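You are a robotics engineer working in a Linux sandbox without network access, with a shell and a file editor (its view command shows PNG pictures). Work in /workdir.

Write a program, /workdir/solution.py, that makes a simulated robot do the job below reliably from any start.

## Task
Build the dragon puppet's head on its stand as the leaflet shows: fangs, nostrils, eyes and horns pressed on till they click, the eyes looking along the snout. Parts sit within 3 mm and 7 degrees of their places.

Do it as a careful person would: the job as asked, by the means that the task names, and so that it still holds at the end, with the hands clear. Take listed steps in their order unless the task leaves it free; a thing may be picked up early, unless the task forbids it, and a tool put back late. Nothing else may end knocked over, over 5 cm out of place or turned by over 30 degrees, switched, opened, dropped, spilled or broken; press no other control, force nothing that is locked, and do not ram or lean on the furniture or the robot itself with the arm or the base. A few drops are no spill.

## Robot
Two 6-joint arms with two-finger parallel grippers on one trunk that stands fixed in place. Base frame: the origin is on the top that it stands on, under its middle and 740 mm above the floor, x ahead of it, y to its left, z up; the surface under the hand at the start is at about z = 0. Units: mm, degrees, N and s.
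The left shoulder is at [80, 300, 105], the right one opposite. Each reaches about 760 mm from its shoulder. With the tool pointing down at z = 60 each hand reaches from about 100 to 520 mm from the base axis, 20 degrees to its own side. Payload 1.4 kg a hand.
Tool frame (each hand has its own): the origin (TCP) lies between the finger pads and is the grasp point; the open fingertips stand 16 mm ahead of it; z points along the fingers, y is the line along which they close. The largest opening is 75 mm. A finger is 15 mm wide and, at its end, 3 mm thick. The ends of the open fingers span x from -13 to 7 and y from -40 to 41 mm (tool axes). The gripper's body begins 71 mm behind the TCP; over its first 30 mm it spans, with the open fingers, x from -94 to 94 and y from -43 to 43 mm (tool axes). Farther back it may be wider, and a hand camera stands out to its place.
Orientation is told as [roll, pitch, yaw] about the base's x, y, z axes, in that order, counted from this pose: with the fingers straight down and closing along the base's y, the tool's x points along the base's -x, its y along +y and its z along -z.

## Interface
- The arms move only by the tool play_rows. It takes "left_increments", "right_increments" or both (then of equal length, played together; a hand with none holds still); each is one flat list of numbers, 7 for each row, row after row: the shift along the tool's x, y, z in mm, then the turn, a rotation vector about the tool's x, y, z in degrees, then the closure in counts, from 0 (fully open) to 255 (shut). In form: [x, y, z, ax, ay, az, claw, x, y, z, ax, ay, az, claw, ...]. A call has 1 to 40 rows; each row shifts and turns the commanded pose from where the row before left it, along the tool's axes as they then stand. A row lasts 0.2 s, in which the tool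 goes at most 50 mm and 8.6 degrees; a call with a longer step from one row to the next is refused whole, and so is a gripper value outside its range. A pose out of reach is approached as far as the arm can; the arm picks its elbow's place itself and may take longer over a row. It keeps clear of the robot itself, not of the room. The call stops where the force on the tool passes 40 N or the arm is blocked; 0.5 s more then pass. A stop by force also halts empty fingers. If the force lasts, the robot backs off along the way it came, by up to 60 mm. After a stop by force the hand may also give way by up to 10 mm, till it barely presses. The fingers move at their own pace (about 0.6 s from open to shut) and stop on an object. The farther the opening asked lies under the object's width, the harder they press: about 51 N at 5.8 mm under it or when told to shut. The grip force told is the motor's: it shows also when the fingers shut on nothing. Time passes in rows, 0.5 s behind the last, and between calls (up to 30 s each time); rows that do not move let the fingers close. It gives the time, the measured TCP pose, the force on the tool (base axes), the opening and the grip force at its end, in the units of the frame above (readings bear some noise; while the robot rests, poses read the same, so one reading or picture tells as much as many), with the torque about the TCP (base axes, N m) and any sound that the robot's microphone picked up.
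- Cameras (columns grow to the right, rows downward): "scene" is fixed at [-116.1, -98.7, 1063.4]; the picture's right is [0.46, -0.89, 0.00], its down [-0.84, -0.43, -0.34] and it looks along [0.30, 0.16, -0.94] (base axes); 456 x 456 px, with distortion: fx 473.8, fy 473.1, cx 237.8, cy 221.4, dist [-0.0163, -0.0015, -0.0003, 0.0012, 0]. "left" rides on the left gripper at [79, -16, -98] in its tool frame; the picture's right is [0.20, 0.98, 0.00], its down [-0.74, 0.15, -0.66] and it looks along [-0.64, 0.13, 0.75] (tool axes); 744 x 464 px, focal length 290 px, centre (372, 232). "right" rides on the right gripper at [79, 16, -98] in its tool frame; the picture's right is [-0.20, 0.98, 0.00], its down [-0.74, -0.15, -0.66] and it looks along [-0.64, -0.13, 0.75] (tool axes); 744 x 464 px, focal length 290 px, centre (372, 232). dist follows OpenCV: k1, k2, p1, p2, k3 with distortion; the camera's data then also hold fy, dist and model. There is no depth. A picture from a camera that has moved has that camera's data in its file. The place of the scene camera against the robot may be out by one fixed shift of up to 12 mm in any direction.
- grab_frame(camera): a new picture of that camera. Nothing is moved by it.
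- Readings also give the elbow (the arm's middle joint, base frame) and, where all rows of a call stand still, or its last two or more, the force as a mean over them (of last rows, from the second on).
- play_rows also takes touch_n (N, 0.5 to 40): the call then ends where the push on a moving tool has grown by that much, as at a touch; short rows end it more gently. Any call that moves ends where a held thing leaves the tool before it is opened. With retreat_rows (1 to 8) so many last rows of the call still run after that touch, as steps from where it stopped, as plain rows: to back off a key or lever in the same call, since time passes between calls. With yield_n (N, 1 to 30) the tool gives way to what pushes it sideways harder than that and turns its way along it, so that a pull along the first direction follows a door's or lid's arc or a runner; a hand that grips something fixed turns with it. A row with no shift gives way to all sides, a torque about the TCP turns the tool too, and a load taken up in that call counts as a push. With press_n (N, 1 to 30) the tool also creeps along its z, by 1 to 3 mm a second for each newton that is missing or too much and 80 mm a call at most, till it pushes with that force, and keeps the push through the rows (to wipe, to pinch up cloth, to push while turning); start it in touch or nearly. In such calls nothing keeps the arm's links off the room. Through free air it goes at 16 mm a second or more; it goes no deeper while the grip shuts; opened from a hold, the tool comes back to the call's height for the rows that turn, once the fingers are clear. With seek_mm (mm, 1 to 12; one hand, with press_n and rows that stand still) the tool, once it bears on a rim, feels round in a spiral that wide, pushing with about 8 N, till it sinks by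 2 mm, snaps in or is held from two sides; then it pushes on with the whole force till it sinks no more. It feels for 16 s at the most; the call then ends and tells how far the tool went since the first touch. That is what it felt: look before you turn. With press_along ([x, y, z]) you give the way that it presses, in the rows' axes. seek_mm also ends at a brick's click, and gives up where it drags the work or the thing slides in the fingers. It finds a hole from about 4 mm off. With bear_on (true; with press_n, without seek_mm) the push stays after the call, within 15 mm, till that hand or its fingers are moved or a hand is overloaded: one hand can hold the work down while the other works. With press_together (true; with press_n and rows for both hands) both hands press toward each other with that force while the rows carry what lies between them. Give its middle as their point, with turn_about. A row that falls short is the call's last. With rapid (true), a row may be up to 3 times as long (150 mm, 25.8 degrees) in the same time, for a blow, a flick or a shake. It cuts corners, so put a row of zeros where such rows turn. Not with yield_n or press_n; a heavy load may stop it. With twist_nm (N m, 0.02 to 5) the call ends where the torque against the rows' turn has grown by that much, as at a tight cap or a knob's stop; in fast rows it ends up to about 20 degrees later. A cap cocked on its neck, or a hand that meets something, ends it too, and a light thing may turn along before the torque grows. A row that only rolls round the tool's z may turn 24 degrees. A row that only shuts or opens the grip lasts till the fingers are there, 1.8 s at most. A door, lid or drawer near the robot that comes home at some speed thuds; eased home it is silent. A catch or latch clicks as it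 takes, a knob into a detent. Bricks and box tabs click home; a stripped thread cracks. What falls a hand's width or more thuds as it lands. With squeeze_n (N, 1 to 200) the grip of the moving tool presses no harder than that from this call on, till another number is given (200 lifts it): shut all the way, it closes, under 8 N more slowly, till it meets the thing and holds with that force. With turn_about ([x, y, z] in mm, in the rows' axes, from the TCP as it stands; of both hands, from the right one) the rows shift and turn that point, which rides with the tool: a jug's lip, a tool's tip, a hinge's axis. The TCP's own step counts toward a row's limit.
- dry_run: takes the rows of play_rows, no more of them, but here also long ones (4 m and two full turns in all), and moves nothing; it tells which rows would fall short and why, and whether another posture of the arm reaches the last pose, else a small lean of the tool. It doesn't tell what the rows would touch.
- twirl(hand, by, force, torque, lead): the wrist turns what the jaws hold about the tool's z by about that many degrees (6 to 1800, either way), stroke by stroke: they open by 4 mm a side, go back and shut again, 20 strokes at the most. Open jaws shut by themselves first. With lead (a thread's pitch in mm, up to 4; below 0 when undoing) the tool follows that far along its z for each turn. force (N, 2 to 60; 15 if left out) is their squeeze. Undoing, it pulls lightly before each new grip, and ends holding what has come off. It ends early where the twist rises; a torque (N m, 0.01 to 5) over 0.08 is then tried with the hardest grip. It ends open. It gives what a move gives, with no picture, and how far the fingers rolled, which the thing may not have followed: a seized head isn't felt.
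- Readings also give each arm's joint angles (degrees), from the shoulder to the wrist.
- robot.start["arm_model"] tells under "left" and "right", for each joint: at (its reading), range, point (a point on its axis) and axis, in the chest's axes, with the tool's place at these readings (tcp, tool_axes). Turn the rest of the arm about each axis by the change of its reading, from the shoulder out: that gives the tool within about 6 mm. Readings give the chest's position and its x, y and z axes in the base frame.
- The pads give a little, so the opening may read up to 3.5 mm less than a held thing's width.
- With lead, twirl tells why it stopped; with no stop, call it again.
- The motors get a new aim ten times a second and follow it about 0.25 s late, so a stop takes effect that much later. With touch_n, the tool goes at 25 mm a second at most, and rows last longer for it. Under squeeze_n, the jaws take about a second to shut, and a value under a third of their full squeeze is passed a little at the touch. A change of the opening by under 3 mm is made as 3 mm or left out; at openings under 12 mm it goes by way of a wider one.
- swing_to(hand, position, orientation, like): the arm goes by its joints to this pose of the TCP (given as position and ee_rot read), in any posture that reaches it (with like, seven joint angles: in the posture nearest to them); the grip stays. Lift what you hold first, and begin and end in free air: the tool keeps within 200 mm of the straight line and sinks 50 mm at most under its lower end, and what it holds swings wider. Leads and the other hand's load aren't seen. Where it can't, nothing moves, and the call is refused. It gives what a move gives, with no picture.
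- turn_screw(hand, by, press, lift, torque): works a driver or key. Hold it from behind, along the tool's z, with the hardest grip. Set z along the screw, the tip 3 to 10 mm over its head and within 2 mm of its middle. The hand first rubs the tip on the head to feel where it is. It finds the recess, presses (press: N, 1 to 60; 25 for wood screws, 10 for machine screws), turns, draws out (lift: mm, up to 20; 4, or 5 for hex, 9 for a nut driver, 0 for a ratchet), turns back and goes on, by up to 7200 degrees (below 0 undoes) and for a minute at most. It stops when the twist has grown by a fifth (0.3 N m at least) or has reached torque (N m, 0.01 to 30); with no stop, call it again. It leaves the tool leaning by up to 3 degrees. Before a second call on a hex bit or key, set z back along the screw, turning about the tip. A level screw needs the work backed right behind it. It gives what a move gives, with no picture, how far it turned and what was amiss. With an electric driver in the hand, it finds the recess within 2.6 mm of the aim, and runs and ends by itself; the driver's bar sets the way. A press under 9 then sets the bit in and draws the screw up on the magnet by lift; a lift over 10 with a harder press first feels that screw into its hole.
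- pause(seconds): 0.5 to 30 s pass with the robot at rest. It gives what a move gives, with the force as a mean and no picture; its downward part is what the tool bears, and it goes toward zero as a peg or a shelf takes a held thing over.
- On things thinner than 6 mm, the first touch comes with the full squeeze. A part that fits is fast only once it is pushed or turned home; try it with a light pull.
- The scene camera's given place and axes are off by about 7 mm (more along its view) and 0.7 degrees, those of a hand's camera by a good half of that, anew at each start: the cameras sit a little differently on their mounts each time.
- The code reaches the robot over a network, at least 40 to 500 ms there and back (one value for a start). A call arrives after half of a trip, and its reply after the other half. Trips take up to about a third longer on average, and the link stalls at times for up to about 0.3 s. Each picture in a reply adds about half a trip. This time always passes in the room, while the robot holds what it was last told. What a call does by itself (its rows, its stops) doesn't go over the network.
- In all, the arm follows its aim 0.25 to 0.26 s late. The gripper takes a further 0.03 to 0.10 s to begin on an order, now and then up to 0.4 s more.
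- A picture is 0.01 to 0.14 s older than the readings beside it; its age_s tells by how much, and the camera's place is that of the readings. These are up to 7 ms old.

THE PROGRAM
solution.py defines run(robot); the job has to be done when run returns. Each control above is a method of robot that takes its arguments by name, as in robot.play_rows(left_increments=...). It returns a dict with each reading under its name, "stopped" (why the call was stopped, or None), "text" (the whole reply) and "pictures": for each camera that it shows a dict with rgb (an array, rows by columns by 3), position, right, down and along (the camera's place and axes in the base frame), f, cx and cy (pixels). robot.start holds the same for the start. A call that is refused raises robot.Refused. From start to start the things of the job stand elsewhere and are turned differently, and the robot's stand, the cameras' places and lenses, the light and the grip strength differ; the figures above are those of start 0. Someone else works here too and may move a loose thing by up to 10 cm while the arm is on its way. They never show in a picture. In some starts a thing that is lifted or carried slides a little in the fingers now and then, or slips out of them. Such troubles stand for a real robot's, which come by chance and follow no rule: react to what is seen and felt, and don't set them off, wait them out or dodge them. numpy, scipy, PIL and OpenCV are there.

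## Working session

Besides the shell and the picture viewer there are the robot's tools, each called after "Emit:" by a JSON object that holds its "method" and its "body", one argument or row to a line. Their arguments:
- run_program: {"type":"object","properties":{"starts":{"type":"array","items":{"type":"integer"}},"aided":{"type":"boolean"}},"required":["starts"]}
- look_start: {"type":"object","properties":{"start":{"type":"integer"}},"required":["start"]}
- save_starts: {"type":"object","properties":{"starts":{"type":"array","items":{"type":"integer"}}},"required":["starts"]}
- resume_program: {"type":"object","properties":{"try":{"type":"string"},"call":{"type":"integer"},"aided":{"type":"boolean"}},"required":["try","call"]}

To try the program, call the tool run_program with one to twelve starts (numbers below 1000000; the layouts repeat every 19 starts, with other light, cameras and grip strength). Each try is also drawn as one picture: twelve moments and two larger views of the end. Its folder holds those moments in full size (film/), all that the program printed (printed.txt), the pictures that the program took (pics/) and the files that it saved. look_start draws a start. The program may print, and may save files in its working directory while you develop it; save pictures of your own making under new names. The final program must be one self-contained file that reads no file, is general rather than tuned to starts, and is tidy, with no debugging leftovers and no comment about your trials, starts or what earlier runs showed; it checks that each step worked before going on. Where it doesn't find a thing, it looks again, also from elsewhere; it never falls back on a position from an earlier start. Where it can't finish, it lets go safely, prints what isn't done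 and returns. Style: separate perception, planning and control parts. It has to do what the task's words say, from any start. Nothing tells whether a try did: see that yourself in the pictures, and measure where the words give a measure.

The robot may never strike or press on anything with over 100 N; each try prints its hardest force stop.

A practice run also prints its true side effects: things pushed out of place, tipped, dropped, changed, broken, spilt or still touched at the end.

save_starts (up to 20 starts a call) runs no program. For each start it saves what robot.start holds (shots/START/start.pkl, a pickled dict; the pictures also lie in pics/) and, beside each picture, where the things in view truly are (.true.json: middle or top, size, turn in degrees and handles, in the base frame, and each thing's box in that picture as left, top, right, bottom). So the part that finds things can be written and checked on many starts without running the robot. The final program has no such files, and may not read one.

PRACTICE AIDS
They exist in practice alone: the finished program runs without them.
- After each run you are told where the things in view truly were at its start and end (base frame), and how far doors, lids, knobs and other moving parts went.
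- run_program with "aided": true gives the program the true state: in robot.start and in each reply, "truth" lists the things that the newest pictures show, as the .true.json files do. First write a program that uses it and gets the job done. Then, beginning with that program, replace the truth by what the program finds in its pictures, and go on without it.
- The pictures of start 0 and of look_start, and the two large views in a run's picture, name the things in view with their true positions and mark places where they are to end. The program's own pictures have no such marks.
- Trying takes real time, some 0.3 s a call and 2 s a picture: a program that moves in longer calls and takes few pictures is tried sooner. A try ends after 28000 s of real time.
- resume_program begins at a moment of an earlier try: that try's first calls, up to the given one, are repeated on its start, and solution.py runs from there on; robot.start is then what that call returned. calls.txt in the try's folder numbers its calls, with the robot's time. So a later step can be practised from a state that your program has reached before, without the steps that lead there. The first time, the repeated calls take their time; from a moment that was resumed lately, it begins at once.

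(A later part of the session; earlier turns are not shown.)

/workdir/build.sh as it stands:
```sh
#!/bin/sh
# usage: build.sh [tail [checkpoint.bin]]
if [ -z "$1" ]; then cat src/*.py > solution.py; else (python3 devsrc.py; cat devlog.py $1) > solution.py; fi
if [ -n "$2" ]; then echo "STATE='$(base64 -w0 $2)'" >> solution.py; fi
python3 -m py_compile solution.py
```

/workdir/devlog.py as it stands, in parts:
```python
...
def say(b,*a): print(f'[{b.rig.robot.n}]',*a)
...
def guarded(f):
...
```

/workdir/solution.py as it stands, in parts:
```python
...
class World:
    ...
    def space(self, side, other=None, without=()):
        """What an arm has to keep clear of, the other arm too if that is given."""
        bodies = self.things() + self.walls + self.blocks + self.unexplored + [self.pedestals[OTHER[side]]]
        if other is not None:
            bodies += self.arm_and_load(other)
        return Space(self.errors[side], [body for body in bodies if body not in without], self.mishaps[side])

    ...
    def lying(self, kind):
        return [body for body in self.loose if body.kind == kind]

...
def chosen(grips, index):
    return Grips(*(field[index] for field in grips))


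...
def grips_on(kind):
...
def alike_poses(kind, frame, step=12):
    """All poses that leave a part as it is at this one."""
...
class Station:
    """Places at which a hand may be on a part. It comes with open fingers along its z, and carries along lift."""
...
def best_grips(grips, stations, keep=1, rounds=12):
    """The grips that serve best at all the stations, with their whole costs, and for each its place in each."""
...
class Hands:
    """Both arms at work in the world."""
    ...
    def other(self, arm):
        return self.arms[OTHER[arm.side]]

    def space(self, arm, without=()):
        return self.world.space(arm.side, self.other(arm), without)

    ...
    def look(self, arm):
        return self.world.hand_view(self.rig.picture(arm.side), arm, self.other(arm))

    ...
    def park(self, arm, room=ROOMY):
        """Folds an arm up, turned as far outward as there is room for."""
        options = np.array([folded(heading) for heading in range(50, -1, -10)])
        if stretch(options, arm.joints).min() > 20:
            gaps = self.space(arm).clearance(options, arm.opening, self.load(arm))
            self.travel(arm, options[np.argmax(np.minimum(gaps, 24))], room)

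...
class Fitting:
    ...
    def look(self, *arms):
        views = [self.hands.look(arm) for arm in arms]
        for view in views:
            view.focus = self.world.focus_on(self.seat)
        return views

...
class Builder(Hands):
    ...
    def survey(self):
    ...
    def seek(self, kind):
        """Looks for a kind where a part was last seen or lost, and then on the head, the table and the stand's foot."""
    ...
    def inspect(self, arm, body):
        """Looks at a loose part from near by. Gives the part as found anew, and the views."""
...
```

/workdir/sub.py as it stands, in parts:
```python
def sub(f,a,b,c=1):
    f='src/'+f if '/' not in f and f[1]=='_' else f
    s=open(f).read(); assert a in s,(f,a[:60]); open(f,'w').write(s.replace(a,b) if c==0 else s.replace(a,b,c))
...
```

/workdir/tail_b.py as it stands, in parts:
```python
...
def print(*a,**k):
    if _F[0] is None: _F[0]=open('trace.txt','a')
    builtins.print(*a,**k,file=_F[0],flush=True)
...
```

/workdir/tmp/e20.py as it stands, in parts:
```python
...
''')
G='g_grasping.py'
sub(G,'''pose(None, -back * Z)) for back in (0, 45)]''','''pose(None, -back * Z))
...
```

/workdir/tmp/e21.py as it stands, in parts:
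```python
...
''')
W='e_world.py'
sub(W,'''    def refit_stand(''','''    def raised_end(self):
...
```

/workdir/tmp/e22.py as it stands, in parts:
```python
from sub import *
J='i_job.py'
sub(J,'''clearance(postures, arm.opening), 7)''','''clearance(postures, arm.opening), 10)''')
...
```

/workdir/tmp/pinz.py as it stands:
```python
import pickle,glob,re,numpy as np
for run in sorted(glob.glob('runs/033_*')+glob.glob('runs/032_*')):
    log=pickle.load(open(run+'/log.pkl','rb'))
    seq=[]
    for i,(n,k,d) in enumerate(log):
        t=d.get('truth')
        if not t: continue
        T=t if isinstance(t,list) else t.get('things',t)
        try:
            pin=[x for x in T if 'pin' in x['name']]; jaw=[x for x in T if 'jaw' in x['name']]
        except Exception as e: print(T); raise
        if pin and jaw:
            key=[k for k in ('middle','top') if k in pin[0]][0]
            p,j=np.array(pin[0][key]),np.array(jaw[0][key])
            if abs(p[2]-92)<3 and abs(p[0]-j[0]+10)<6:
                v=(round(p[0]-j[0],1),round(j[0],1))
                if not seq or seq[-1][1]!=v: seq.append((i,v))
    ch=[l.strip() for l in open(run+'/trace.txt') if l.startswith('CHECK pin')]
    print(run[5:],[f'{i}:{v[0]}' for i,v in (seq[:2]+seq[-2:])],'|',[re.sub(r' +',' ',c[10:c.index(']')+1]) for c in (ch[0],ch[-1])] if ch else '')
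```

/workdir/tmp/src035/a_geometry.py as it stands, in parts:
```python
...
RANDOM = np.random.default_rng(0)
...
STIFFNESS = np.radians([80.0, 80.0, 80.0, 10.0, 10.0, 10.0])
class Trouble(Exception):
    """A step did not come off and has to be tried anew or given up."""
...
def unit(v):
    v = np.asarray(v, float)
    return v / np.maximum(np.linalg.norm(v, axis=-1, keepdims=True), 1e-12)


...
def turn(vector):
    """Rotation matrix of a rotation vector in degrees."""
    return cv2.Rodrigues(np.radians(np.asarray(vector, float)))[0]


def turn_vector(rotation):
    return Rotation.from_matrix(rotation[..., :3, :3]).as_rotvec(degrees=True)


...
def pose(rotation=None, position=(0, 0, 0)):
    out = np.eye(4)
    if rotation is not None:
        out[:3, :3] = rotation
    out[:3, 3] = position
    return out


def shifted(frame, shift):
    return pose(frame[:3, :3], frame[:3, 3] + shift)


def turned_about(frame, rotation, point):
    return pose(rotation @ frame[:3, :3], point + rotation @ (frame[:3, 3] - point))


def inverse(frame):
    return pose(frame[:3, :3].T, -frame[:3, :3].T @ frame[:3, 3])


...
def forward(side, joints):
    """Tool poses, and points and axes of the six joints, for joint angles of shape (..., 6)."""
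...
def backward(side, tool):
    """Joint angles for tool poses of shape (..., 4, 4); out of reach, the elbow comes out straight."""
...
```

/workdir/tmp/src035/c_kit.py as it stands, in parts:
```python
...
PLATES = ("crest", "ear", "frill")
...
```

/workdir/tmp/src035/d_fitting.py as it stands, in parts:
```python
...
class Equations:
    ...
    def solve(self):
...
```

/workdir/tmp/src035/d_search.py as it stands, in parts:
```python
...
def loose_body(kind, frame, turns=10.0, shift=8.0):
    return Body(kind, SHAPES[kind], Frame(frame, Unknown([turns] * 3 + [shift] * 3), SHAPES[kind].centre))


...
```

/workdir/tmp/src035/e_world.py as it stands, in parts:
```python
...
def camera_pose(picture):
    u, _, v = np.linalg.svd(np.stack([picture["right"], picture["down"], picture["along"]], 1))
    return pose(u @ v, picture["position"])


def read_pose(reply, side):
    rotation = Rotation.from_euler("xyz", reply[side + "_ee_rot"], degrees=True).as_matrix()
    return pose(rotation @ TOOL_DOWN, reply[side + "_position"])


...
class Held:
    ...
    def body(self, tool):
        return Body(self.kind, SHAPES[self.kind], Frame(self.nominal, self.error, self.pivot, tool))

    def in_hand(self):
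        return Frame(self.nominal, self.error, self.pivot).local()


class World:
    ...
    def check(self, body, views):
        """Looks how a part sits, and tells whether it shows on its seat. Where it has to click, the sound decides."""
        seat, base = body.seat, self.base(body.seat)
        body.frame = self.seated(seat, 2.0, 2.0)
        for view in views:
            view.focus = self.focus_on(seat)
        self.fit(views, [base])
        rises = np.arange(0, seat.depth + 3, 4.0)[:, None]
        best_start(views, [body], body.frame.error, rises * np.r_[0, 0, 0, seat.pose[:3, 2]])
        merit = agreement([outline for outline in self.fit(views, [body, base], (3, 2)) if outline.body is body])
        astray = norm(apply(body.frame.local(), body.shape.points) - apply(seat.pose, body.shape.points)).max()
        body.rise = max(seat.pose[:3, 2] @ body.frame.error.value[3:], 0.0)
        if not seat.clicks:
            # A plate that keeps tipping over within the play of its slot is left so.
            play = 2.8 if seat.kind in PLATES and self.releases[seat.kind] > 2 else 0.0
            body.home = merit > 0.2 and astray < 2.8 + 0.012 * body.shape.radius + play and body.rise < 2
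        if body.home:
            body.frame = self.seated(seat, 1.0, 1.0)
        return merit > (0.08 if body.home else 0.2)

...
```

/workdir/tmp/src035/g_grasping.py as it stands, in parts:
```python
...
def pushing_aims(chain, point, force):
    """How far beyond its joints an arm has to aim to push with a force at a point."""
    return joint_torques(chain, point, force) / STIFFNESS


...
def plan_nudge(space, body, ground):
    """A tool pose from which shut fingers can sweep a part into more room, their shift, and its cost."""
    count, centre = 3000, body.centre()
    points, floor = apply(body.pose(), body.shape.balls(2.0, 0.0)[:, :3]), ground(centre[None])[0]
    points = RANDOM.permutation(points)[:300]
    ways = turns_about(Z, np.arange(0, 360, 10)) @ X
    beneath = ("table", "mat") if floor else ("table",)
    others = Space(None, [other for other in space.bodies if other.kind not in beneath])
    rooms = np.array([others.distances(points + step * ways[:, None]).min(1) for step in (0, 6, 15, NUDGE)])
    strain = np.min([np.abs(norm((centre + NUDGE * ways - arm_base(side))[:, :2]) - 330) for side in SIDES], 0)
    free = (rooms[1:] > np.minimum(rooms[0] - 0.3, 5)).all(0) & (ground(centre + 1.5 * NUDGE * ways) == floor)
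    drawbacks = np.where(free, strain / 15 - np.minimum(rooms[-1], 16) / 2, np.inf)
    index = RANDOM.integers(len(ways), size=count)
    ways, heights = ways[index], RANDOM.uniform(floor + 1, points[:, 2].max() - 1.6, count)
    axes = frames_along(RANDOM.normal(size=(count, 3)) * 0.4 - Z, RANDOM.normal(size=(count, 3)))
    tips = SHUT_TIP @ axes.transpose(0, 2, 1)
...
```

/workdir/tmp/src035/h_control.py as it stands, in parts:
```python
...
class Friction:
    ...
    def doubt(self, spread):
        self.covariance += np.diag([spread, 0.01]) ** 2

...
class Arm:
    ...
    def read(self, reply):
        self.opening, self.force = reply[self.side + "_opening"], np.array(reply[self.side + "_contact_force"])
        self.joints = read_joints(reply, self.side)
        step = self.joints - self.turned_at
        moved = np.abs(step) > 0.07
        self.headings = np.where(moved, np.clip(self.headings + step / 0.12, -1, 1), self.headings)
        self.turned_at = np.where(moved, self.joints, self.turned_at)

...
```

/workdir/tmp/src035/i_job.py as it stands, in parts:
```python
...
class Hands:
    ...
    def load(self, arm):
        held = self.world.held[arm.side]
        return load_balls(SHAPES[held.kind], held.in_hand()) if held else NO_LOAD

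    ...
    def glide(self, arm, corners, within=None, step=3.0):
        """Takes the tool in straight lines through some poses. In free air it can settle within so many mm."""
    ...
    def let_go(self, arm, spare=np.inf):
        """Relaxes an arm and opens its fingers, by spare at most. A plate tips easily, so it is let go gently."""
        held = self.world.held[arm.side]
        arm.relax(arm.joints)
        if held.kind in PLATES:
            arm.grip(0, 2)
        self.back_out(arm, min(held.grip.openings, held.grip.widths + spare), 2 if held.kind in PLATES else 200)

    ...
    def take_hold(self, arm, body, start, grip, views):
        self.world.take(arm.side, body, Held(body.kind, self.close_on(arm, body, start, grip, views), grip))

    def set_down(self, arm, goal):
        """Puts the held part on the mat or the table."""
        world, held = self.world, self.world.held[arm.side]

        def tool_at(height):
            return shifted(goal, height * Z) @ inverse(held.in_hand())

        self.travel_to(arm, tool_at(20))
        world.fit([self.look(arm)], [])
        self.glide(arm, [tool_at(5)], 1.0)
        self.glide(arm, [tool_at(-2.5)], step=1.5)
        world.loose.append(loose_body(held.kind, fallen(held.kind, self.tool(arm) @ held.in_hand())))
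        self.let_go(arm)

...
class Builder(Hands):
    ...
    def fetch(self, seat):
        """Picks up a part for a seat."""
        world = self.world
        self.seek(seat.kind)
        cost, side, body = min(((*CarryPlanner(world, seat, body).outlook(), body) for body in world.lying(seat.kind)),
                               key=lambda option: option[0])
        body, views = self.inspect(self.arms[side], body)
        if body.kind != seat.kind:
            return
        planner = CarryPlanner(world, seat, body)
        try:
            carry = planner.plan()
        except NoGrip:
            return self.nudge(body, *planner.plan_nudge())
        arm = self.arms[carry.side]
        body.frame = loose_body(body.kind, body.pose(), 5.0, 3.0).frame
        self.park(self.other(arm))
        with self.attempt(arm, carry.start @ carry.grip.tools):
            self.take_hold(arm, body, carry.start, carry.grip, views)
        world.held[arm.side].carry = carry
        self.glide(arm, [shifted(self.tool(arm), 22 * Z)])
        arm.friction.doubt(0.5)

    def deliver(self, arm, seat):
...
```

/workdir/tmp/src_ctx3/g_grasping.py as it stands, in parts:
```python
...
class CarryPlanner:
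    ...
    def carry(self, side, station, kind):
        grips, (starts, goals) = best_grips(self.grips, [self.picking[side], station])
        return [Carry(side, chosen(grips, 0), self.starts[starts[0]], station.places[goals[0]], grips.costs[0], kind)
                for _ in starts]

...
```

```bash
cd /workdir; sed -i "s/('middle','top')/('centre',)/" tmp/pinz.py; python3 tmp/pinz.py
```

```text
032_start1 ['617:-15.0', '618:-11.0', '617:-15.0', '618:-11.0'] | ['0.76 [ 0.3 -0. 1.3 0.6 0.6 -0.1]', '0.81 [ 0.5 -0.1 0.2 0.8 0.8 -0.5]']
032_start11 ['729:-12.0', '732:-10.0', '729:-12.0', '732:-10.0'] | ['0.48 [-0.2 -0. 0.3 -0.7 0.1 -0.2]', '0.75 [-0.7 -0.1 0.3 0.2 0.5 -0.2]']
032_start14 ['721:-10.0', '721:-10.0'] | ['0.68 [-0.4 -0. -0.5 -0.1 0.9 -0.4]', '0.78 [-0.9 0.2 0. -0.7 0.9 0.2]']
032_start15 ['875:-12.0', '879:-10.0', '1371:-11.0', '1374:-11.0'] | ['0.8 [-0. 0. 0.1 -0.1 0.5 -0.4]', '0.76 [-0.7 -0. 0.4 1.2 1. 0.3]']
032_start18 ['625:-14.0', '626:-10.0', '626:-10.0', '816:-11.0'] | ['0.7 [-0.3 -0. 0.2 -0.1 0.4 -0.3]', '0.7 [ 0.2 -0. 0.1 0.2 1. 0. ]']
032_start2 ['753:-14.0', '756:-13.0', '1363:-10.0', '1497:-11.0'] | ['0.77 [-0. -0. 1. -0.3 0. -0.2]', '0.68 [-0.2 -0.1 0.2 0.1 0.5 -0.6]']
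032_start21 ['739:-12.0', '742:-10.0', '1466:-13.0', '1789:-11.0'] | ['0.73 [-0.3 -0. -0.1 -0.4 0.1 -0.4]', '0.65 [ 0.2 -0.1 0.1 0.7 0.2 -0.5]']
032_start3 ['660:-14.0', '663:-11.0', '1021:-12.0', '1022:-11.0'] | ['0.68 [-0.1 -0.3 -0.6 0.2 0.4 -0. ]', '0.78 [-0.4 -0. -0.8 0.1 1.1 -0.1]']
032_start4 ['805:-12.0', '809:-11.0', '962:-11.0', '963:-12.0'] | ['0.73 [-0.9 0.1 0.1 -0.3 1.4 0.3]', '0.73 [-0.9 0.1 0.1 -0.3 1.4 0.3]']
032_start6 ['858:-15.0', '859:-10.0', '859:-10.0', '933:-11.0'] | ['0.77 [-0.6 -0. 0.5 0.2 -0.3 -0.8]', '0.72 [-0.5 0.2 -0.3 -0.4 1. -0.2]']
032_start7 ['558:-15.0', '559:-10.0', '1340:-10.0', '1365:-11.0'] | ['0.45 [ 0.7 0.1 -0.1 0.6 0.2 -0.5]', '0.77 [-0.5 0.1 -0.9 0.4 0.8 -0.1]']
032_start9 ['608:-10.0', '1200:-11.0', '1219:-11.0', '1221:-10.0'] | ['0.42 [-0.3 0. -0.2 0.4 0.1 -0.2]', '0.73 [-0.8 0. -0.7 0.2 0.6 -0.1]']
033_start14 ['756:-10.0', '870:-12.0', '1016:-12.0', '1020:-11.0'] | ['0.6 [-0.7 0.1 0.2 0.6 0.3 -1.1]', '0.76 [ 0.4 -0.1 -0.6 0.1 0.9 -1. ]']
033_start18 ['788:-15.0', '789:-12.0', '1606:-15.0', '1658:-11.0'] | ['0.73 [-0.7 -0.2 0.1 0.1 1.3 -0.9]', '0.79 [ 0.1 0. -1. 0.1 0.4 -1. ]']
033_start31 ['607:-15.0', '608:-10.0', '913:-12.0', '914:-11.0'] | ['0.69 [ 0. -0.3 -0.3 0.1 0.4 0. ]', '0.71 [ 0.1 0.1 0.5 0.9 0.8 -0.2]']
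033_start38 ['662:-14.0', '663:-10.0', '1368:-10.0', '1411:-11.0'] | ['0.71 [-0.3 -0. -0.3 0.2 0.7 -0.7]', '0.51 [-0.4 -0. -0.4 0.2 0.9 -0.5]']
033_start4 ['728:-11.0', '858:-12.0', '1005:-12.0', '1006:-11.0'] | ['0.61 [ 0.7 -0. -0.5 0.1 -0.6 -0.8]', '0.67 [-0.2 0.1 0.2 0.2 0.5 -0.5]']
033_start43 ['733:-14.0', '734:-10.0', '1380:-11.0', '1382:-11.0'] | ['0.67 [-0.1 -0. 0.2 -0.8 -0.1 -0.2]', '0.65 [-0.1 -0. 0.5 -0.3 0.7 -0.4]']
033_start46 ['610:-15.0', '611:-11.0', '1098:-11.0', '1103:-11.0'] | ['0.72 [-0.5 -0. 0.5 0.9 -0.1 -0.1]', '0.56 [-0.2 -0.1 -0.7 0.5 1. -0.1]']
033_start48 ['925:-10.0', '925:-10.0'] | ['0.74 [-0.6 -0. 0.1 0.4 -0.2 -0.2]', '0.75 [-0.1 0.1 -0.2 0.1 0.3 -0.7]']
033_start50 ['647:-15.0', '650:-10.0', '926:-10.0', '928:-11.0'] | ['0.8 [ 1.3 0.1 -0.5 -0.4 -0.1 -0.8]', '0.83 [-0.6 0.2 0.5 0. 0.6 -0.4]']
033_start51 ['660:-15.0', '661:-13.0', '666:-10.0', '887:-11.0'] | ['0.82 [ 1. -0.1 -0.1 0.4 -0.1 -0.7]', '0.8 [-1.1 0.2 -0.6 0.2 0.8 -0.3]']
033_start54 ['756:-12.0', '759:-11.0', '985:-11.0', '1064:-12.0'] | ['0.44 [-0.2 0. 0.1 0.3 0.2 -0.5]', '0.72 [-0.8 0.1 -0.6 0.5 1.6 -0.4]']
033_start55 ['600:-15.0', '601:-11.0', '821:-12.0', '822:-13.0'] | ['0.66 [ 0.1 -0. 0.1 0.1 -0.2 -0.8]', '0.71 [-1.3 -0.6 -0.1 0. 1.6 -0.5]']
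```

```bash
cd /workdir; cat > tmp/jam.py <<'E'
import json,numpy as np,pickle
exec(''.join(open(f).read() for f in sorted(__import__('glob').glob('src/*.py'))))
np.set_printoptions(suppress=True,precision=2,linewidth=150)
st=pickle.load(open('shots/0/start.pkl','rb'))
mount=inverse(read_pose(st,'right'))@camera_pose(st['pictures']['right'])
for run,a,b in (('035_start1008',1317,1324),('035_start1012',1629,1636)):
    T=[camera_pose(json.load(open(f'runs/{run}/pics/{n}_right.json')))@inverse(mount) for n in (a,b)]
    J=[backward('right',t[None])[0] for t in T]
    print(run,'tool',T[0][:3,3],T[1][:3,3],'z',T[0][:3,2],'y',T[0][:3,1]); print(' turn',turn_vector(T[1][:3,:3]@T[0][:3,:3].T),'joints',J[0],'d',J[1]-J[0])
    aim=backward('right',shifted(T[0],22*Z)[None])[0]
    print(' aim-j',aim-J[1]); tau=(aim-J[1])*STIFFNESS
    tool,pts,ax=forward('right',J[1]); P=tool[:3,3]
    A=np.hstack([np.cross(ax,P-pts)/1000,ax]); print(' wrench at tcp',np.linalg.solve(A,tau))
    aim=backward('right',shifted(T[1],19*Z)[None])[0]; print(' wrench if rigid',np.linalg.solve(A,(aim-J[1])*STIFFNESS))
    print(' aims for 10N up',pushing_aims(forward('right',J[1]),P,10*Z))
E
PYTHONPATH=. python3 tmp/jam.py
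```

```text
Traceback (most recent call last):
  File "/workdir/tmp/jam.py", line 2, in <module>
    exec(''.join(open(f).read() for f in sorted(__import__('glob').glob('src/*.py'))))
    ~~~~^^^^^^^^^^^^^^^^^^^^^^^^^^^^^^^^^^^^^^^^^^^^^^^^^^^^^^^^^^^^^^^^^^^^^^^^^^^^^^
  File "<string>", line 13, in <module>
ModuleNotFoundError: No module named 'cv2'
```

```bash
cd /workdir; export OMP_NUM_THREADS=1 OPENBLAS_NUM_THREADS=1; PYTHONPATH=.:$PYTHONPATH python3 tmp/jam.py
```

```text
035_start1008 tool [ 468.87 -283.63   47.28] [ 468.5  -283.84   50.36] z [-0.1   0.41 -0.9 ] y [-0.99 -0.04  0.09]
 turn [-0.04  1.62  0.46] joints [ -1.69  38.38  70.51  78.29  65.71 -94.59] d [ 0.03  1.79 -3.49  3.51  0.15 -0.46]
 aim-j [-0.03 -2.07 -1.06  1.32 -0.15  0.46]
 wrench at tcp [-1.2   0.09  6.85 -0.19 -0.29 -0.1 ]
 wrench if rigid [46.9  -5.38 22.95  0.64 11.29  2.96]
 aims for 10N up [ 0.   -2.78 -1.56  1.96 -1.58  0.3 ]
035_start1012 tool [ 471.36 -182.87   55.79] [ 468.34 -183.4    57.54] z [-0.02  0.51 -0.86] y [-1.   -0.01  0.02]
 turn [-0.38  1.73  0.84] joints [  9.58  33.39  77.31  65.19  59.53 -79.85] d [ 0.03  1.32 -2.55  3.48  0.04 -0.95]
 aim-j [-0.03 -1.75 -1.78  1.28 -0.04  0.95]
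 wrench at tcp [ 7.26  0.49 10.1  -0.68  1.88  0.61]
 wrench if rigid [37.29  1.39 20.57 -1.82  9.43  3.78]
 aims for 10N up [ 0.   -2.88 -1.8  -0.04 -2.68  0.12]
```

```bash
cd /workdir; cat sub.py; cat > tmp/e23.py <<'E'
from sub import *
sub('i_job.py','''    def set_down(self, arm, goal):
''','''    def lift(self, arm):
        """Lifts the part just gripped. One that binds in its slot is rocked loose, or else let go where it is."""
        world, start, held = self.world, self.tool(arm), self.world.held[arm.side]
        part, across = start @ held.in_hand(), unit(np.cross(start[:3, 1], Z))
        for rock in (0, 3, 5):
            self.glide(arm, [shifted(turned_about(start, turn(way * rock * across), part[:3, 3]), height * Z)
                             for way, height in ((1, 10), (-1, 13), (1, 16), (-1, 19), (0, 22))[0 if rock else -1:]])
            if (self.tool(arm) - start)[2, 3] > (13 if held.kind in PLATES else 5):
                return arm.friction.doubt(0.5)
        self.glide(arm, [start])
        world.loose.append(loose_body(held.kind, part))
        self.let_go(arm)
        raise Trouble(f"the {held.kind} does not come free")

    def set_down(self, arm, goal):
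''')
sub('i_job.py','''            self.take_hold(arm, body, carry.start, carry.grip, views)
        world.held[arm.side].carry = carry
        self.glide(arm, [shifted(self.tool(arm), 22 * Z)])
        arm.friction.doubt(0.5)
''','''            self.take_hold(arm, body, carry.start, carry.grip, views)
            self.lift(arm)
        world.held[arm.side].carry = carry
''')
sub('g_grasping.py','''    points = RANDOM.permutation(points)[:300]
    ways = turns''','''    points = RANDOM.permutation(points)[:300]
    if points[:, 2].max() < floor + 2.6:
        return []
    ways = turns''')
sub('e_world.py','''            # A plate that keeps tipping over within the play of its slot is left so.
            play = 2.8 if seat.kind in PLATES and self.releases[seat.kind] > 2 else 0.0
            body.home = merit > 0.2 and astray < 2.8 + 0.012 * body.shape.radius + play and body.rise < 2
''','''            # A plate that keeps tipping over within the play of its slot is left so, as is a pin that goes no deeper.
            retried = self.releases[seat.kind] > 2
            is_deep = body.rise < (1.4 if seat.kind == "pin" and not retried else 2)
            play = 2.8 if seat.kind in PLATES and retried else 0.0
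            body.home = merit > 0.2 and astray < 2.8 + 0.012 * body.shape.radius + play and is_deep
''')
E
PYTHONPATH=.:$PYTHONPATH python3 tmp/e23.py; grep -n "def loose_body" -A10 src/*.py; grep -n '"frill"' src/c_kit.py; cat src/f_space.py
```

```text
def sub(f,a,b,c=1):
    f='src/'+f if '/' not in f and f[1]=='_' else f
    s=open(f).read(); assert a in s,(f,a[:60]); open(f,'w').write(s.replace(a,b) if c==0 else s.replace(a,b,c))
def cut(f,a,b,new):
    "replace from start marker a up to (not including) marker b"
    f='src/'+f if '/' not in f and f[1]=='_' else f
    s=open(f).read(); i=s.index(a); j=s.index(b,i+1) if b else len(s); open(f,'w').write(s[:i]+new+s[j:])
src/d_search.py:139:def loose_body(kind, frame, turns=10.0, shift=8.0):
src/d_search.py-140-    return Body(kind, SHAPES[kind], Frame(frame, Unknown([turns] * 3 + [shift] * 3), SHAPES[kind].centre))
src/d_search.py-141-
src/d_search.py-142-
src/d_search.py-143-def try_fit(views, body, widths=(6, 4, 2.5)):
src/d_search.py-144-    """Fits a body that the views do not know yet, and gives its outlines. The views stay as they were."""
src/d_search.py-145-    plays = [view.tool.play for view in views]
src/d_search.py-146-    before = [play.value for play in plays]
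src/d_search.py-147-    for view in views:
src/d_search.py-148-        view.bodies.append(body)
src/d_search.py-149-    found = adjust(views, [body], [body.frame.error] + plays, widths, most=120)
133:    "frill": frill_shape(),
166:    "frill": Looks(("scarlet",), rolled(0, 90), [0, -9], [2, 20]),
178:PLATES = ("crest", "ear", "frill")
181:LOOK_ALIKES = (("skull",), ("jaw",), ("tongue",), ("frill",), ("crest",), ("ear",), ("pin", "horn"), ("nostril",),
197:    Seat("frill", "skull", pose(turn(90 * Z), [-110.7, 0, SKULL_TOP - 9.6]), 9.6, False),
231:    "frill": [Zone(Y, 4.0, patch((-14, 14), 0, (25, 57)), 70, 0), Zone(Y, 4.0, patch((-42, 42), 0, (15, 39)), 70, 1),
240:             "crest": 9.6, "ear": 9.6, "frill": 9.6}
251:         "crest": [(Z, 0), (Y, 0)], "ear": [(Y, 0)], "frill": [(Y, 0)]}


# ======================================================================
# Planning: keeping clear, paths and viewpoints
# ======================================================================

FAR = 36.0
ROOMY = 14.0
CRUISE = 80.0
NO_LOAD = np.zeros((0, 4))
BLANK = np.zeros((464, 744, 0))


@functools.cache
def finger_balls(s):
    tip = np.vstack([block(-4.5, 6.8, 0, 2.6 * s, FINGERTIP, FINGERTIP), block(-34, 7, 0, 8.4 * s, -18, -18)])
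    end = np.vstack([block(-4.5, 6.8, 0, 2.6 * s, FINGERTIP, FINGERTIP), block(-18, 7, 0, 5.3 * s, 0, 0)])
    rest = [level(hull.skin(20), 2.5) for hull in FINGERS[s].hulls[1:]]
    return np.vstack([level(Hull(end).skin(4.5), 0.0), level(Hull(tip).skin(10), 0.0)] + rest)


def hand_balls(side, opening, spare=0.0):
    """The hand as a cloud of balls. Those behind the fingers' ends are grown by spare."""
    fingers = [finger_balls(s) + [0, s * opening / 2, 0, 0] for s in (1, -1)]
    balls = np.vstack(fingers + [PALM.balls(26, 6.0), CAMERA_BOX[side].balls(22, 5.0)])
    return level(balls[:, :3], balls[:, 3] + spare * (balls[:, 3] > 0))


def load_balls(shape, in_hand):
    balls = shape.balls(max(5.0, round(shape.radius / 7)), 0.0)
    return level(apply(in_hand, balls[:, :3]), 0.0)


def from_segment(points, start, end):
    along = (end - start)[:, None]
    offset = points - start[:, None]
    share = np.clip((offset * along).sum(-1) / (along * along).sum(-1), 0, 1)
    return norm(offset - along * share[..., None])


class Space:
    """The things that one arm has to keep clear of, and the poses of its tool at which something went wrong."""

    def __init__(self, errors, bodies, mishaps=()):
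        self.errors, self.bodies, self.mishaps, self.boxes = errors, bodies, mishaps, []
        for body in bodies:
            frame = body.pose()
            for hull in body.shape.hulls:
                centre, extent = apply(frame, hull.centre), np.abs(frame[:3, :3]) @ hull.half
                self.boxes.append((centre, frame[:3, :3], hull.half, hull.rounding, extent))
        self.centres = np.array([box[0] for box in self.boxes])
        self.extents = np.array([box[4] for box in self.boxes])

    def wariness(self, tools):
        """What speaks against tool poses for being like those of mishaps."""
        cost = np.zeros(len(tools))
        for mishap in self.mishaps:
            turned = 3 - (tools[:, :3, :3] * mishap[:3, :3]).sum((1, 2))
            cost += 3 * np.exp(-(norm(tools[:, :3, 3] - mishap[:3, 3]) / 40) ** 2 - turned / 0.25)
        return cost

    def distances(self, points, limit=FAR):
        """Distance from each point to the nearest thing, up to a limit."""
        flat = points.reshape(-1, 3)
        out = np.full(len(flat), limit)
        if not len(flat):
            return out.reshape(points.shape[:-1])
        low, high = self.centres - self.extents - limit, self.centres + self.extents + limit
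        columns = np.ascontiguousarray(flat.T)
        for index in np.nonzero((low < columns.max(1)).all(1) & (high > columns.min(1)).all(1))[0]:
            near = np.nonzero((columns[2] < high[index, 2])
                              & (columns[1] > low[index, 1]) & (columns[1] < high[index, 1])
                              & (columns[0] > low[index, 0]) & (columns[0] < high[index, 0]))[0]
            if len(near):
                centre, axes, half, rounding, _ = self.boxes[index]
                x, y, z = (np.abs((flat[near] - centre) @ axes) - half + [rounding, rounding, 0]).T
                side = np.hypot(np.maximum(x, 0), np.maximum(y, 0)) + np.minimum(np.maximum(x, y), 0) - rounding
                distance = np.hypot(np.maximum(side, 0), np.maximum(z, 0)) + np.minimum(np.maximum(side, z), 0)
                out[near] = np.minimum(out[near], distance)
        return out.reshape(points.shape[:-1])

    def clearance(self, joints, opening, load=NO_LOAD, spare=0.0):
        """The least gap of the arm, its hand and its load for each row of joint readings."""
        joints = np.atleast_2d(joints)
        if not len(joints):
            return np.zeros(0)
        tool, points, axes = self.errors.chain_at(joints)
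        base, shoulder, elbow, wrist, hand, _ = np.moveaxis(points, 1, 0)
        balls = np.vstack([hand_balls(self.errors.side, opening, spare), load])
        centres = balls[:, :3] @ tool[:, :3, :3].transpose(0, 2, 1) + tool[:, None, :3, 3]
        gaps = [(self.distances(centres) - balls[:, 3]).min(1)]
        links = [shoulder + (elbow - shoulder) * k for k in np.linspace(0.4, 1, 5)]
        links += [elbow + (wrist - elbow) * k for k in np.linspace(0.15, 1, 7)]
        links += [(wrist + hand) / 2] + [hand + k * axes[:, 4] for k in (-35, 0, 35)]
        gaps.append(self.distances(np.stack(links, 1), FAR + 46).min(1) - 46 - 2 * spare)
        # With the wrist over the base's axis, the tool's pose no longer tells the joints.
        gaps.append(((hand - base) * unit(shoulder - base)).sum(1) - 70)
        coarse = np.arange(0, len(balls), 3)
        for start, end, radius in ((base - 105 * Z, base + 10 * Z, 90), (shoulder, elbow, 52),
                                   (elbow, elbow + 0.75 * (wrist - elbow), 34)):
            gaps.append(from_segment(centres[:, coarse], start, end).min(1) - radius)
        return np.min(gaps, 0)


LEVERS = np.array([7.0, 8.0, 7.0, 4.5, 3.5, 2.5])


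def stretch(a, b):
    """About how far (mm) the arm's parts go between two postures."""
    return norm((a - b) * LEVERS)


def between(a, b, step):
    return a + (b - a) * np.linspace(0, 1, int(stretch(a, b) / step) + 2)[:, None]


def find_path(space, start, goal, opening, load, room):
    """Corners of a clear path of the joints. Near its ends it may be as tight as they are."""
    ends = np.array([start, goal])
    tight = np.minimum(space.clearance(ends, opening, load) - 1.0, room)

    def clear(a, b):
        joints = between(a, b, 14)
        away = stretch(joints[:, None], ends)
        needed = np.minimum(room, np.minimum(tight + 0.15 * away, np.maximum(tight, 0) + 0.06 * away).min(1))
        return all((space.clearance(joints[k::4], opening, load) > needed[k::4]).all() for k in (2, 0, 1, 3))

    if clear(start, goal):
        return [start, goal]
    trees = [[(start, None)], [(goal, None)]]

    def grow(tree, towards, most):
        node = tree[int(np.argmin(stretch(np.array([node[0] for node in tree]), towards)))]
        distance = stretch(node[0], towards)
        joints = node[0] + (towards - node[0]) * min(1.0, most / max(distance, 1e-6))
        if not clear(node[0], joints):
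            return None
        tree.append((joints, node))
        return tree[-1]

    def trace(node):
        return [] if node is None else trace(node[1]) + [node[0]]

    for attempt in range(1200):
        tree, other = trees[attempt % 2], trees[1 - attempt % 2]
        centre = tree[0][0] + (other[0][0] - tree[0][0]) * RANDOM.random() ** 2 + [0, -10, -5, -5, 0, 0]
        towards = np.clip(centre + RANDOM.normal(size=6) * RANDOM.uniform(4, 40), JOINT_LOW + 3, JOINT_HIGH - 3)
        new = grow(tree, towards, RANDOM.uniform(40, 320))
        met = new and grow(other, new[0], np.inf)
        if met:
            path = trace(new) + trace(met)[-2::-1]
            return shortened(path if attempt % 2 == 0 else path[::-1], clear)
    raise NoWay("no clear path")


def shortened(path, clear):
    out, index = [path[0]], 0
    while index < len(path) - 1:
        index = next(k for k in range(len(path) - 1, index, -1) if k == index + 1 or clear(path[index], path[k]))
        out.append(path[index])
    return out


def raised(space, joints, opening, load, room):
    """The posture straight above at which the hand and its load pass over what lies about, and their height."""
    tool = space.errors.chain_at(joints)[0]
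    lowest = apply(tool, np.vstack([hand_balls(space.errors.side, opening), load])[:, :3])[:, 2].min()
    rises = np.linspace(0, max(CRUISE - lowest, 0), 9)
    postures = space.errors.joints_for(moved_by(tool, rises[:, None] * Z))
    gaps = space.clearance(postures, opening, load)
    clear = reachable(postures, 1) & (gaps > np.minimum(gaps[0] - 0.5 + 0.05 * rises, room))
    last = int(np.cumprod(clear[1:]).sum())
    return postures[last] if rises[last] > 1 else joints, lowest + rises[last]


def drawn_back(space, joints, opening, load):
    """The posture at which a hand that is close among things has been drawn out of them along its fingers."""
    backs = np.arange(0, 57, 8.0)
    postures = space.errors.joints_for(space.errors.chain_at(joints)[0] @ poses(np.eye(3), -backs[:, None] * Z))
    gaps = np.minimum(space.clearance(postures, opening, load), 10)
    clear = reachable(postures, 1) & (gaps > gaps[0] - 1.5)
    best = np.argmax(gaps[:1 + int(np.cumprod(clear[1:]).sum())])
    return postures[best] if gaps[0] < 6 and gaps[best] > max(gaps[0] + 1, 2) else joints


def high_path(space, start, goal, opening, load, room):
    """A clear path that keeps high over the table, where things may lie that are not known."""
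    if not reachable(goal, -4) or space.clearance(goal, opening, load)[0] < -1:
        raise NoWay("there is no room at the goal")
    ends = free = drawn_back(space, start, opening, load), goal
    if stretch(*free) >= 90:
        ends, heights = zip(*(raised(space, joints, opening, load, room) for joints in free))
        floor = Shape([Hull(block(150, 900, -900, 900, -50, min(*heights, CRUISE) - room - 10))])
        higher = Space(space.errors, space.bodies + [fixed("unknown", floor, np.eye(4))])
        needed = np.minimum(space.clearance(ends, opening, load), room) - 0.5
        if (higher.clearance(ends, opening, load) > needed).all():
            space = higher
    path = [start, free[0]] + find_path(space, *ends, opening, load, room) + [goal]
    return [start] + [joints for before, joints in zip(path, path[1:]) if joints is not before]


def way_out(space, start, opening, load):
    """A posture near by with more room round it, for an arm that is hemmed in."""
    steps = 30 * unit(RANDOM.normal(size=(150, 6))) / LEVERS
    gaps = sum(space.clearance(start + share * steps, opening, load) / share for share in (0.25, 0.5, 1))
    return start + steps[np.argmax(gaps + 10 * np.minimum(joint_margin(start + steps), 2))]


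def reachable(joints, margin=3.0):
    return joint_margin(joints) > margin


def viewpoints(errors, targets, distances, flattest, count=12000):
    """Joint readings at which the hand's camera has one of the targets in the open part of its picture."""
    rise = RANDOM.uniform(math.sin(math.radians(flattest)), 1, count)
    bearing = RANDOM.uniform(0, 2 * math.pi, count)
    back = np.c_[np.sqrt(1 - rise ** 2)[:, None] * np.c_[np.cos(bearing), np.sin(bearing)], rise]
    ray = np.c_[RANDOM.uniform(-0.55, 0.55, count), RANDOM.uniform(-0.55, -0.3, count), np.ones(count)]
    axes = frames_along(-back, RANDOM.normal(size=(count, 3))) @ frames_along(ray, X).transpose(0, 2, 1)
    eyes = targets[RANDOM.integers(len(targets), size=count)] + back * RANDOM.uniform(*distances, count)[:, None]
    cameras = poses(axes, eyes)
    joints = errors.joints_for(cameras @ inverse(errors.mount))
    good = reachable(joints, 4)
    return joints[good], cameras[good]


def in_open_view(cameras, points):
    """For each camera and point, whether it lies in the part of the picture that the hand leaves open."""
    local = (points - cameras[:, None, :3, 3]) @ cameras[:, :3, :3]
    across, down = (local[..., k] / np.maximum(local[..., 2], 1) for k in (0, 1))
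    framed = (local[..., 2] > 40) & (np.abs(across) < 1.2) & (down > -0.74)
    return framed & (down < np.maximum(-0.2, np.abs(across) - 0.62))


def covering_views(spaces, cells, distances, times, most, room, seen_from=()):
    """A few postures (side, joints) from which each of the cells is seen the given number of times."""
    options = []
    for side, space in spaces.items():
        joints, cameras = (found[:350] for found in viewpoints(space.errors, cells, distances, 45))
        good = space.clearance(joints, 75) > room
        options += [(side, *pair) for pair in zip(joints[good], cameras[good])]
    if not options:
        return []
    cameras = np.array([option[2] for option in options])
    sight = cameras[:, None, :3, 3] - cells
    nearness = np.clip(2.6 - 1.6 * norm(sight) / distances[1], 0, 1)
    worth = in_open_view(cameras, cells) * (unit(sight)[..., 2] > 0.5) * nearness
    placed = [(body.shape, body.pose()) for body in seen_from]
    if placed:
        for row, camera in zip(worth, cameras):
            shown = np.nonzero(row)[0]
            row[shown[hidden(camera[:3, 3], cells[shown], placed)]] = 0
    count, chosen = np.zeros(len(cells)), []
    while len(chosen) < most:
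        gain = worth @ np.clip(times - count, 0, None) ** 2
        best = gain.argmax()
        if gain[best] < 0.004 * len(cells):
            break
        chosen.append(options[best][:2])
        count += worth[best]
        alike = (unit(sight) * unit(sight[best])).sum(-1)
        worth = worth * np.where(worth[best] > 0, np.clip((1 - alike) / 0.1, 0, 1), 1)
    return chosen


def telling(view, bodies, placed, origin):
    """What a view tells of a common turn (radians, about origin) and shift of the bodies: an information matrix."""
    total = np.zeros((6, 6))
    for body in bodies:
        outline = Outline(view, body, placed, spacing=4.0, most=90)
        if len(outline.local):
            outline.targets = outline.pixels
            rows = outline.misfit()[1]
            rows[:, :3] -= np.cross(origin, rows[:, 3:])
            total += rows.T @ rows / 0.5 ** 2 / (1 + len(rows) / 30)
    return total


def telling_views(space, opening, part, anchors, around, count, taken=(), room=ROOMY):
    """Postures from which an arm's camera tells most about where a part lies against the anchors.

    around lists all bodies that may be in the way, and taken the views that there are already.
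    """
    errors, shape = space.errors, part.shape
    keys = apply(part.pose(), shape.points[shape.points[:, 2] < 12] if anchors else shape.points)
    origin = keys.mean(0)
    levers = np.concatenate([np.cross(np.eye(3), (keys - origin)[:, None]), np.tile(np.eye(3), (len(keys), 1, 1))], 1)
    worth = (levers @ levers.transpose(0, 2, 1)).mean(0) + np.diag([40.0] * 3 + [0.0] * 3)
    placed = [(body.shape, body.pose()) for body in around]

    def gain(view, placed):
        own = telling(view, [part], placed, origin)
        rest = telling(view, anchors, placed, origin) + np.diag([0.004 ** -2] * 3 + [0.7 ** -2] * 3)
        return own - own @ np.linalg.solve(own + rest, own)

    known = np.diag([0.08 ** -2] * 3 + [3.0 ** -2] * 3)
    known = known + sum(gain(view, [(body.shape, body.pose()) for body in view.bodies]) for view in taken)
    near = 95 + 0.4 * shape.radius
    joints, cameras = (found[:700] for found in viewpoints(errors, origin[None], (near, near + 130), 8, 20000))
    clear = np.nonzero(space.clearance(joints, opening) > room)[0][:70]
    gains = []
    for camera in cameras[clear]:
        hand = hand_bodies(Frame(camera @ inverse(errors.mount)), opening)
        view = View(BLANK, 290.0, (372, 232), Frame(camera))
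        gains.append(gain(view, placed + [(body.shape, body.pose()) for body in hand]))
    postures = []
    while gains and len(postures) < count:
        best = int(np.argmin([np.trace(worth @ np.linalg.inv(known + each)) for each in gains]))
        postures.append(joints[clear[best]])
        known = known + gains[best]
        apart = norm(cameras[clear, :3, 3] - cameras[clear[best], :3, 3]) > 50
        clear, gains = clear[apart], list(itertools.compress(gains, apart))
    return postures
```

```bash
cd /workdir; cat > tail_l.py <<'E'
def _t(b,extra):
    b.survey(); w=b.world; arm=b.arms['right']; b.seek('frill')
    g0=Hands.glide
    for tilt in (0,3,-3,6,-6):
        body=w.lying('frill')[0]
        body,views=b.inspect(arm,body)
        if body.pose()[2,2]<0.95: say(b,'frill down'); break
        grips=grips_on('frill'); starts=alike_poses('frill',body.pose())
        T=starts[:,None]@grips.tools[None]
        ok=((T[...,:3,2]@unit(np.array([-0.05,0.45,-0.88]))>0.97)&(T[...,0,1]<0))
        k=int(ok.sum(1).argmax()); grips=chosen(grips,ok[k]&(grips.openings>12))
        best,_=best_grips(grips,[Station(w.space('right',without=[body]),starts[k][None],20*Z)])
        grip=chosen(best,0); start=starts[k]
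        start=turned_about(start,turn(tilt*Y),(start@grip.tools)[:3,3])
        body.frame=loose_body(body.kind,body.pose(),5.0,3.0).frame
        b.park(b.other(arm)); b.take_hold(arm,body,start,grip,views)
        p0=b.tool(arm); part=p0@w.held['right'].in_hand(); out=[]
        def g(s,a,c,*x,**k):
            g0(s,a,c,*x,**k); t=s.tool(a); out.append(f'rise {(t-p0)[2,3]:.1f} turn {turn_vector(t[:3,:3]@p0[:3,:3].T).round(1)} F {a.force.round()}')
        Hands.glide=g
        try: b.lift(arm)
        except Trouble as t: out.append(str(t))
        finally: Hands.glide=g0
        say(b,'tilt',tilt,'lean',np.degrees(body.pose()[0,2]).round(1),p0[:3,3].round(),*out); b.look(arm)
        if w.held['right']:
            back=turned_about(p0,turn(-0.5*tilt*Y),part[:3,3])
            b.glide(arm,[shifted(back,13*Z)],0.4); b.glide(arm,[shifted(back,-2*Z)],step=2)
            say(b,'  back',(b.tool(arm)-p0)[:3,3].round(1))
            w.loose.append(loose_body('frill',part)); b.let_go(arm)
run=guarded(_t)
E
cp solution.py tmp/final_v1_copy.py; ./build.sh tail_l.py; grep -n "^def unit" -A2 src/a_geometry.py
```

```text
61:def unit(v):
62-    v = np.asarray(v, float)
63-    return v / np.maximum(np.linalg.norm(v, axis=-1, keepdims=True), 1e-12)
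```

Emit:
{"method": "run_program", "body": {
  "starts": [1008,1012],
  "aided": false
}}

```text
start 1008: the program ran to its end; ended at 241 s after 85 calls; force stops 0; side effects: none; picture: runs/036_start1008/film.png
truly, at the start (base frame, mm): lower jaw middle [345.0, 272.0, 28.0], turned -90.0 degrees; red tongue middle [205.0, 277.0, 14.0], turned 124.0 degrees; dragon skull middle [478.0, 359.0, 38.0], turned -61.0 degrees; yellow locking pin middle [177.0, -183.0, 11.0], turned 95.0 degrees; orange snout crest middle [410.0, -245.0, 31.0], turned -90.0 degrees; red neck frill middle [465.0, -295.0, 48.0], turned -90.0 degrees; purple ear middle [410.0, -320.0, 36.0], turned -90.0 degrees; purple ear middle [410.0, -370.0, 36.0], turned -90.0 degrees; white fang middle [281.0, -52.0, 15.0], turned 24.0 degrees; white fang middle [255.0, -61.0, 15.0], turned -7.0 degrees; white fang middle [234.0, 195.0, 15.0], turned 72.0 degrees; white fang middle [192.0, -68.0, 8.0], turned -120.0 degrees; lime nostril middle [338.0, -341.0, 15.0], turned -139.0 degrees; round eye middle [208.0, -396.0, 22.0], turned -155.0 degrees; yellow horn middle [333.0, -464.0, 6.0], turned 127.0 degrees; round eye middle [371.0, -279.0, 22.0], turned 8.0 degrees
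truly, at the end (base frame, mm): lower jaw middle [345.0, 272.0, 28.0], turned -90.0 degrees; red tongue middle [205.0, 277.0, 14.0], turned 124.0 degrees; dragon skull middle [478.0, 359.0, 38.0], turned -61.0 degrees; yellow locking pin middle [177.0, -183.0, 11.0], turned 95.0 degrees; orange snout crest middle [410.0, -245.0, 31.0], turned -90.0 degrees; red neck frill middle [467.0, -295.0, 48.0], turned -90.0 degrees; purple ear middle [410.0, -320.0, 36.0], turned -90.0 degrees; purple ear middle [410.0, -370.0, 36.0], turned -90.0 degrees; white fang middle [281.0, -52.0, 15.0], turned 24.0 degrees; white fang middle [255.0, -61.0, 15.0], turned -7.0 degrees; white fang middle [234.0, 195.0, 15.0], turned 72.0 degrees; white fang middle [192.0, -68.0, 8.0], turned -120.0 degrees; lime nostril middle [338.0, -341.0, 15.0], turned -139.0 degrees; round eye middle [208.0, -396.0, 22.0], turned -155.0 degrees; yellow horn middle [333.0, -464.0, 6.0], turned 127.0 degrees; round eye middle [371.0, -279.0, 22.0], turned 8.0 degrees
REVIEW frill69/1.0
[66] tilt 0 lean 0.0 [ 468. -297.   48.] rise 21.2 turn [-0.   0.3  0. ] F [-0.  0.  0.]
[72]   back [1.1 0.1 8.6]
REVIEW frill69/1.0
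"solution.py", line 3585, in _t
    b.park(b.other(arm)); b.take_hold(arm,body,start,grip,views)
                          ~~~~~~~~~~~^^^^^^^^^^^^^^^^^^^^^^^^^^^
  File "solution.py", line 2950, in take_hold
    self.world.take(arm.side, body, Held(body.kind, self.close_on(arm, body, start, grip, views), grip))
                                                    ~~~~~~~~~~~~~^^^^^^^^^^^^^^^^^^^^^^^^^^^^^^^
  File "solution.py", line 2931, in close_on
    self.travel(arm, postures[best])
    ~~~~~~~~~~~^^^^^^^^^^^^^^^^^^^^^
  File "solution.py", line 2845, in travel
    return arm.follow(path)
           ~~~~~~~~~~^^^^^^
  File "solution.py", line 2759, in follow
    self.arrive(path, ways[-1], 0.3)
    ~~~~~~~~~~~^^^^^^^^^^^^^^^^^^^^^
  File "solution.py", line 2745, in arrive
    raise Blocked(f"the {self.side} arm has met something")
<run_path>.Blocked: the right arm has met something

t: 241.2
left_position: [280.5, 485.2, 376.7]
left_ee_rot: [0.3, -55.2, 39.6]
left_contact_force: [-0.6, -0.1, 0.3]
left_mean force: [0.28, 0.19, 0.11]
left_moment: [0.01, -0.01, -0.01]
left_opening: 74.9
left_gripper_force: 0.2
left_joint angles: [-40.0, -15.3, 0.0, 70.1, 70.0, 89.9, -0.3]
left_elbow: [21.9, 268.0, 359.8]
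right_position: [482.1, -315.9, 103.9]
right_ee_rot: [3.4, -18.7, 83.9]
right_contact_force: [-2.1, 1.2, -1.3]
right_mean force: [-2.12, 0.59, -1.45]
right_moment: [-0.02, -0.02, 0.01]
right_opening: 17.8
right_gripper_force: 0.1
right_joint angles: [-3.8, 38.9, 0.0, 56.0, 8
cpu 97 calls 85

start 1012: the program ran to its end; ended at 561 s after 228 calls; force stops 0; side effects: none; picture: runs/036_start1012/film.png
truly, at the start (base frame, mm): lower jaw middle [345.0, 372.0, 28.0], turned -90.0 degrees; red tongue middle [255.0, 425.0, 14.0], turned -90.0 degrees; dragon skull middle [515.0, 319.0, 34.0], turned 91.0 degrees; yellow locking pin middle [290.0, 19.0, 15.0], turned -157.0 degrees; orange snout crest middle [410.0, -145.0, 31.0], turned -90.0 degrees; red neck frill middle [465.0, -195.0, 48.0], turned -90.0 degrees; purple ear middle [410.0, -220.0, 36.0], turned -90.0 degrees; purple ear middle [410.0, -270.0, 36.0], turned -90.0 degrees; white fang middle [209.0, 333.0, 15.0], turned -39.0 degrees; white fang middle [183.0, -36.0, 6.0], turned -90.0 degrees; white fang middle [290.0, 404.0, 15.0], turned -67.0 degrees; white fang middle [250.0, 32.0, 15.0], turned 57.0 degrees; lime nostril middle [261.0, -279.0, 15.0], turned 7.0 degrees; round eye middle [380.0, -262.0, 22.0], turned -23.0 degrees; yellow horn middle [141.0, -178.0, 6.0], turned 172.0 degrees; lime nostril middle [241.0, -240.0, 15.0], turned 94.0 degrees
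truly, at the end (base frame, mm): lower jaw middle [348.0, 369.0, 28.0], turned -89.0 degrees; red tongue middle [257.0, 421.0, 14.0], turned -89.0 degrees; dragon skull middle [517.0, 319.0, 34.0], turned 91.0 degrees; yellow locking pin middle [298.0, 15.0, 15.0], turned -156.0 degrees; orange snout crest middle [422.0, -146.0, 31.0], turned -89.0 degrees; red neck frill middle [503.0, -194.0, 18.0], turned -87.0 degrees; purple ear middle [423.0, -221.0, 36.0], turned -89.0 degrees; purple ear middle [424.0, -271.0, 36.0], turned -89.0 degrees; white fang middle [213.0, 328.0, 15.0], turned -38.0 degrees; white fang middle [183.0, -36.0, 6.0], turned -90.0 degrees; white fang middle [292.0, 400.0, 15.0], turned -66.0 degrees; white fang middle [258.0, 28.0, 15.0], turned 58.0 degrees; lime nostril middle [275.0, -283.0, 15.0], turned 8.0 degrees; round eye middle [394.0, -264.0, 22.0], turned -22.0 degrees; yellow horn middle [141.0, -178.0, 6.0], turned 172.0 degrees; lime nostril middle [254.0, -244.0, 15.0], turned 95.0 degrees
REVIEW frill66/1.0
[123] tilt 0 lean -0.2 [ 453. -177.   52.] rise 19.3 turn [-0.1  0.3  0.1] F [ 1.  0. -0.]
[127]   back [ 0.3 -0.2 -0.3]
REVIEW frill66/1.0
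[150] tilt 3 lean 0.1 [ 454. -176.   49.] rise 20.0 turn [-0.   0.4 -0.1] F [-0.  1. -1.]
[156]   back [-0.2  1.1  8. ]
REVIEW frill60/1.0 frill8/0.9
[181] tilt -3 lean 0.2 [ 451. -177.   50.] rise 20.4 turn [0.  0.1 0.1] F [ 0.  0. -1.]
[187]   back [1.7 0.  7.4]
REVIEW frill55/1.0 frill20/1.0
[214] tilt 6 lean 4.3 [ 455. -177.   49.] rise 1.7 turn [-0.4 -0.6  0.6] F [-8.  1. -9.] rise 2.6 turn [-0.7 -2.   0. ] F [-1.  1. -5.] rise 21.2 turn [ 0.1 -0.3  0. ] F [-1.  0. -0.]
[218]   back [-1.  -0.3  8.8]
REVIEW frill3/1.0
Traceback (most recent call last):
  File "solution.py", line 3565, in run
    try: f(b,extra)
         ~^^^^^^^^^
  File "solution.py", line 3575, in _t
    body,views=b.inspect(arm,body)
               ~~~~~~~~~^^^^^^^^^^
  File "solution.py", line 3269, in inspect
    body = self.world.review(body, views, least)
  File "solution.py", line 1634, in review
    raise Trouble(f"the {body.kind} is not where it was")
<run_path>.Trouble: the frill is not where it was

taken
cpu 101 calls 228
```

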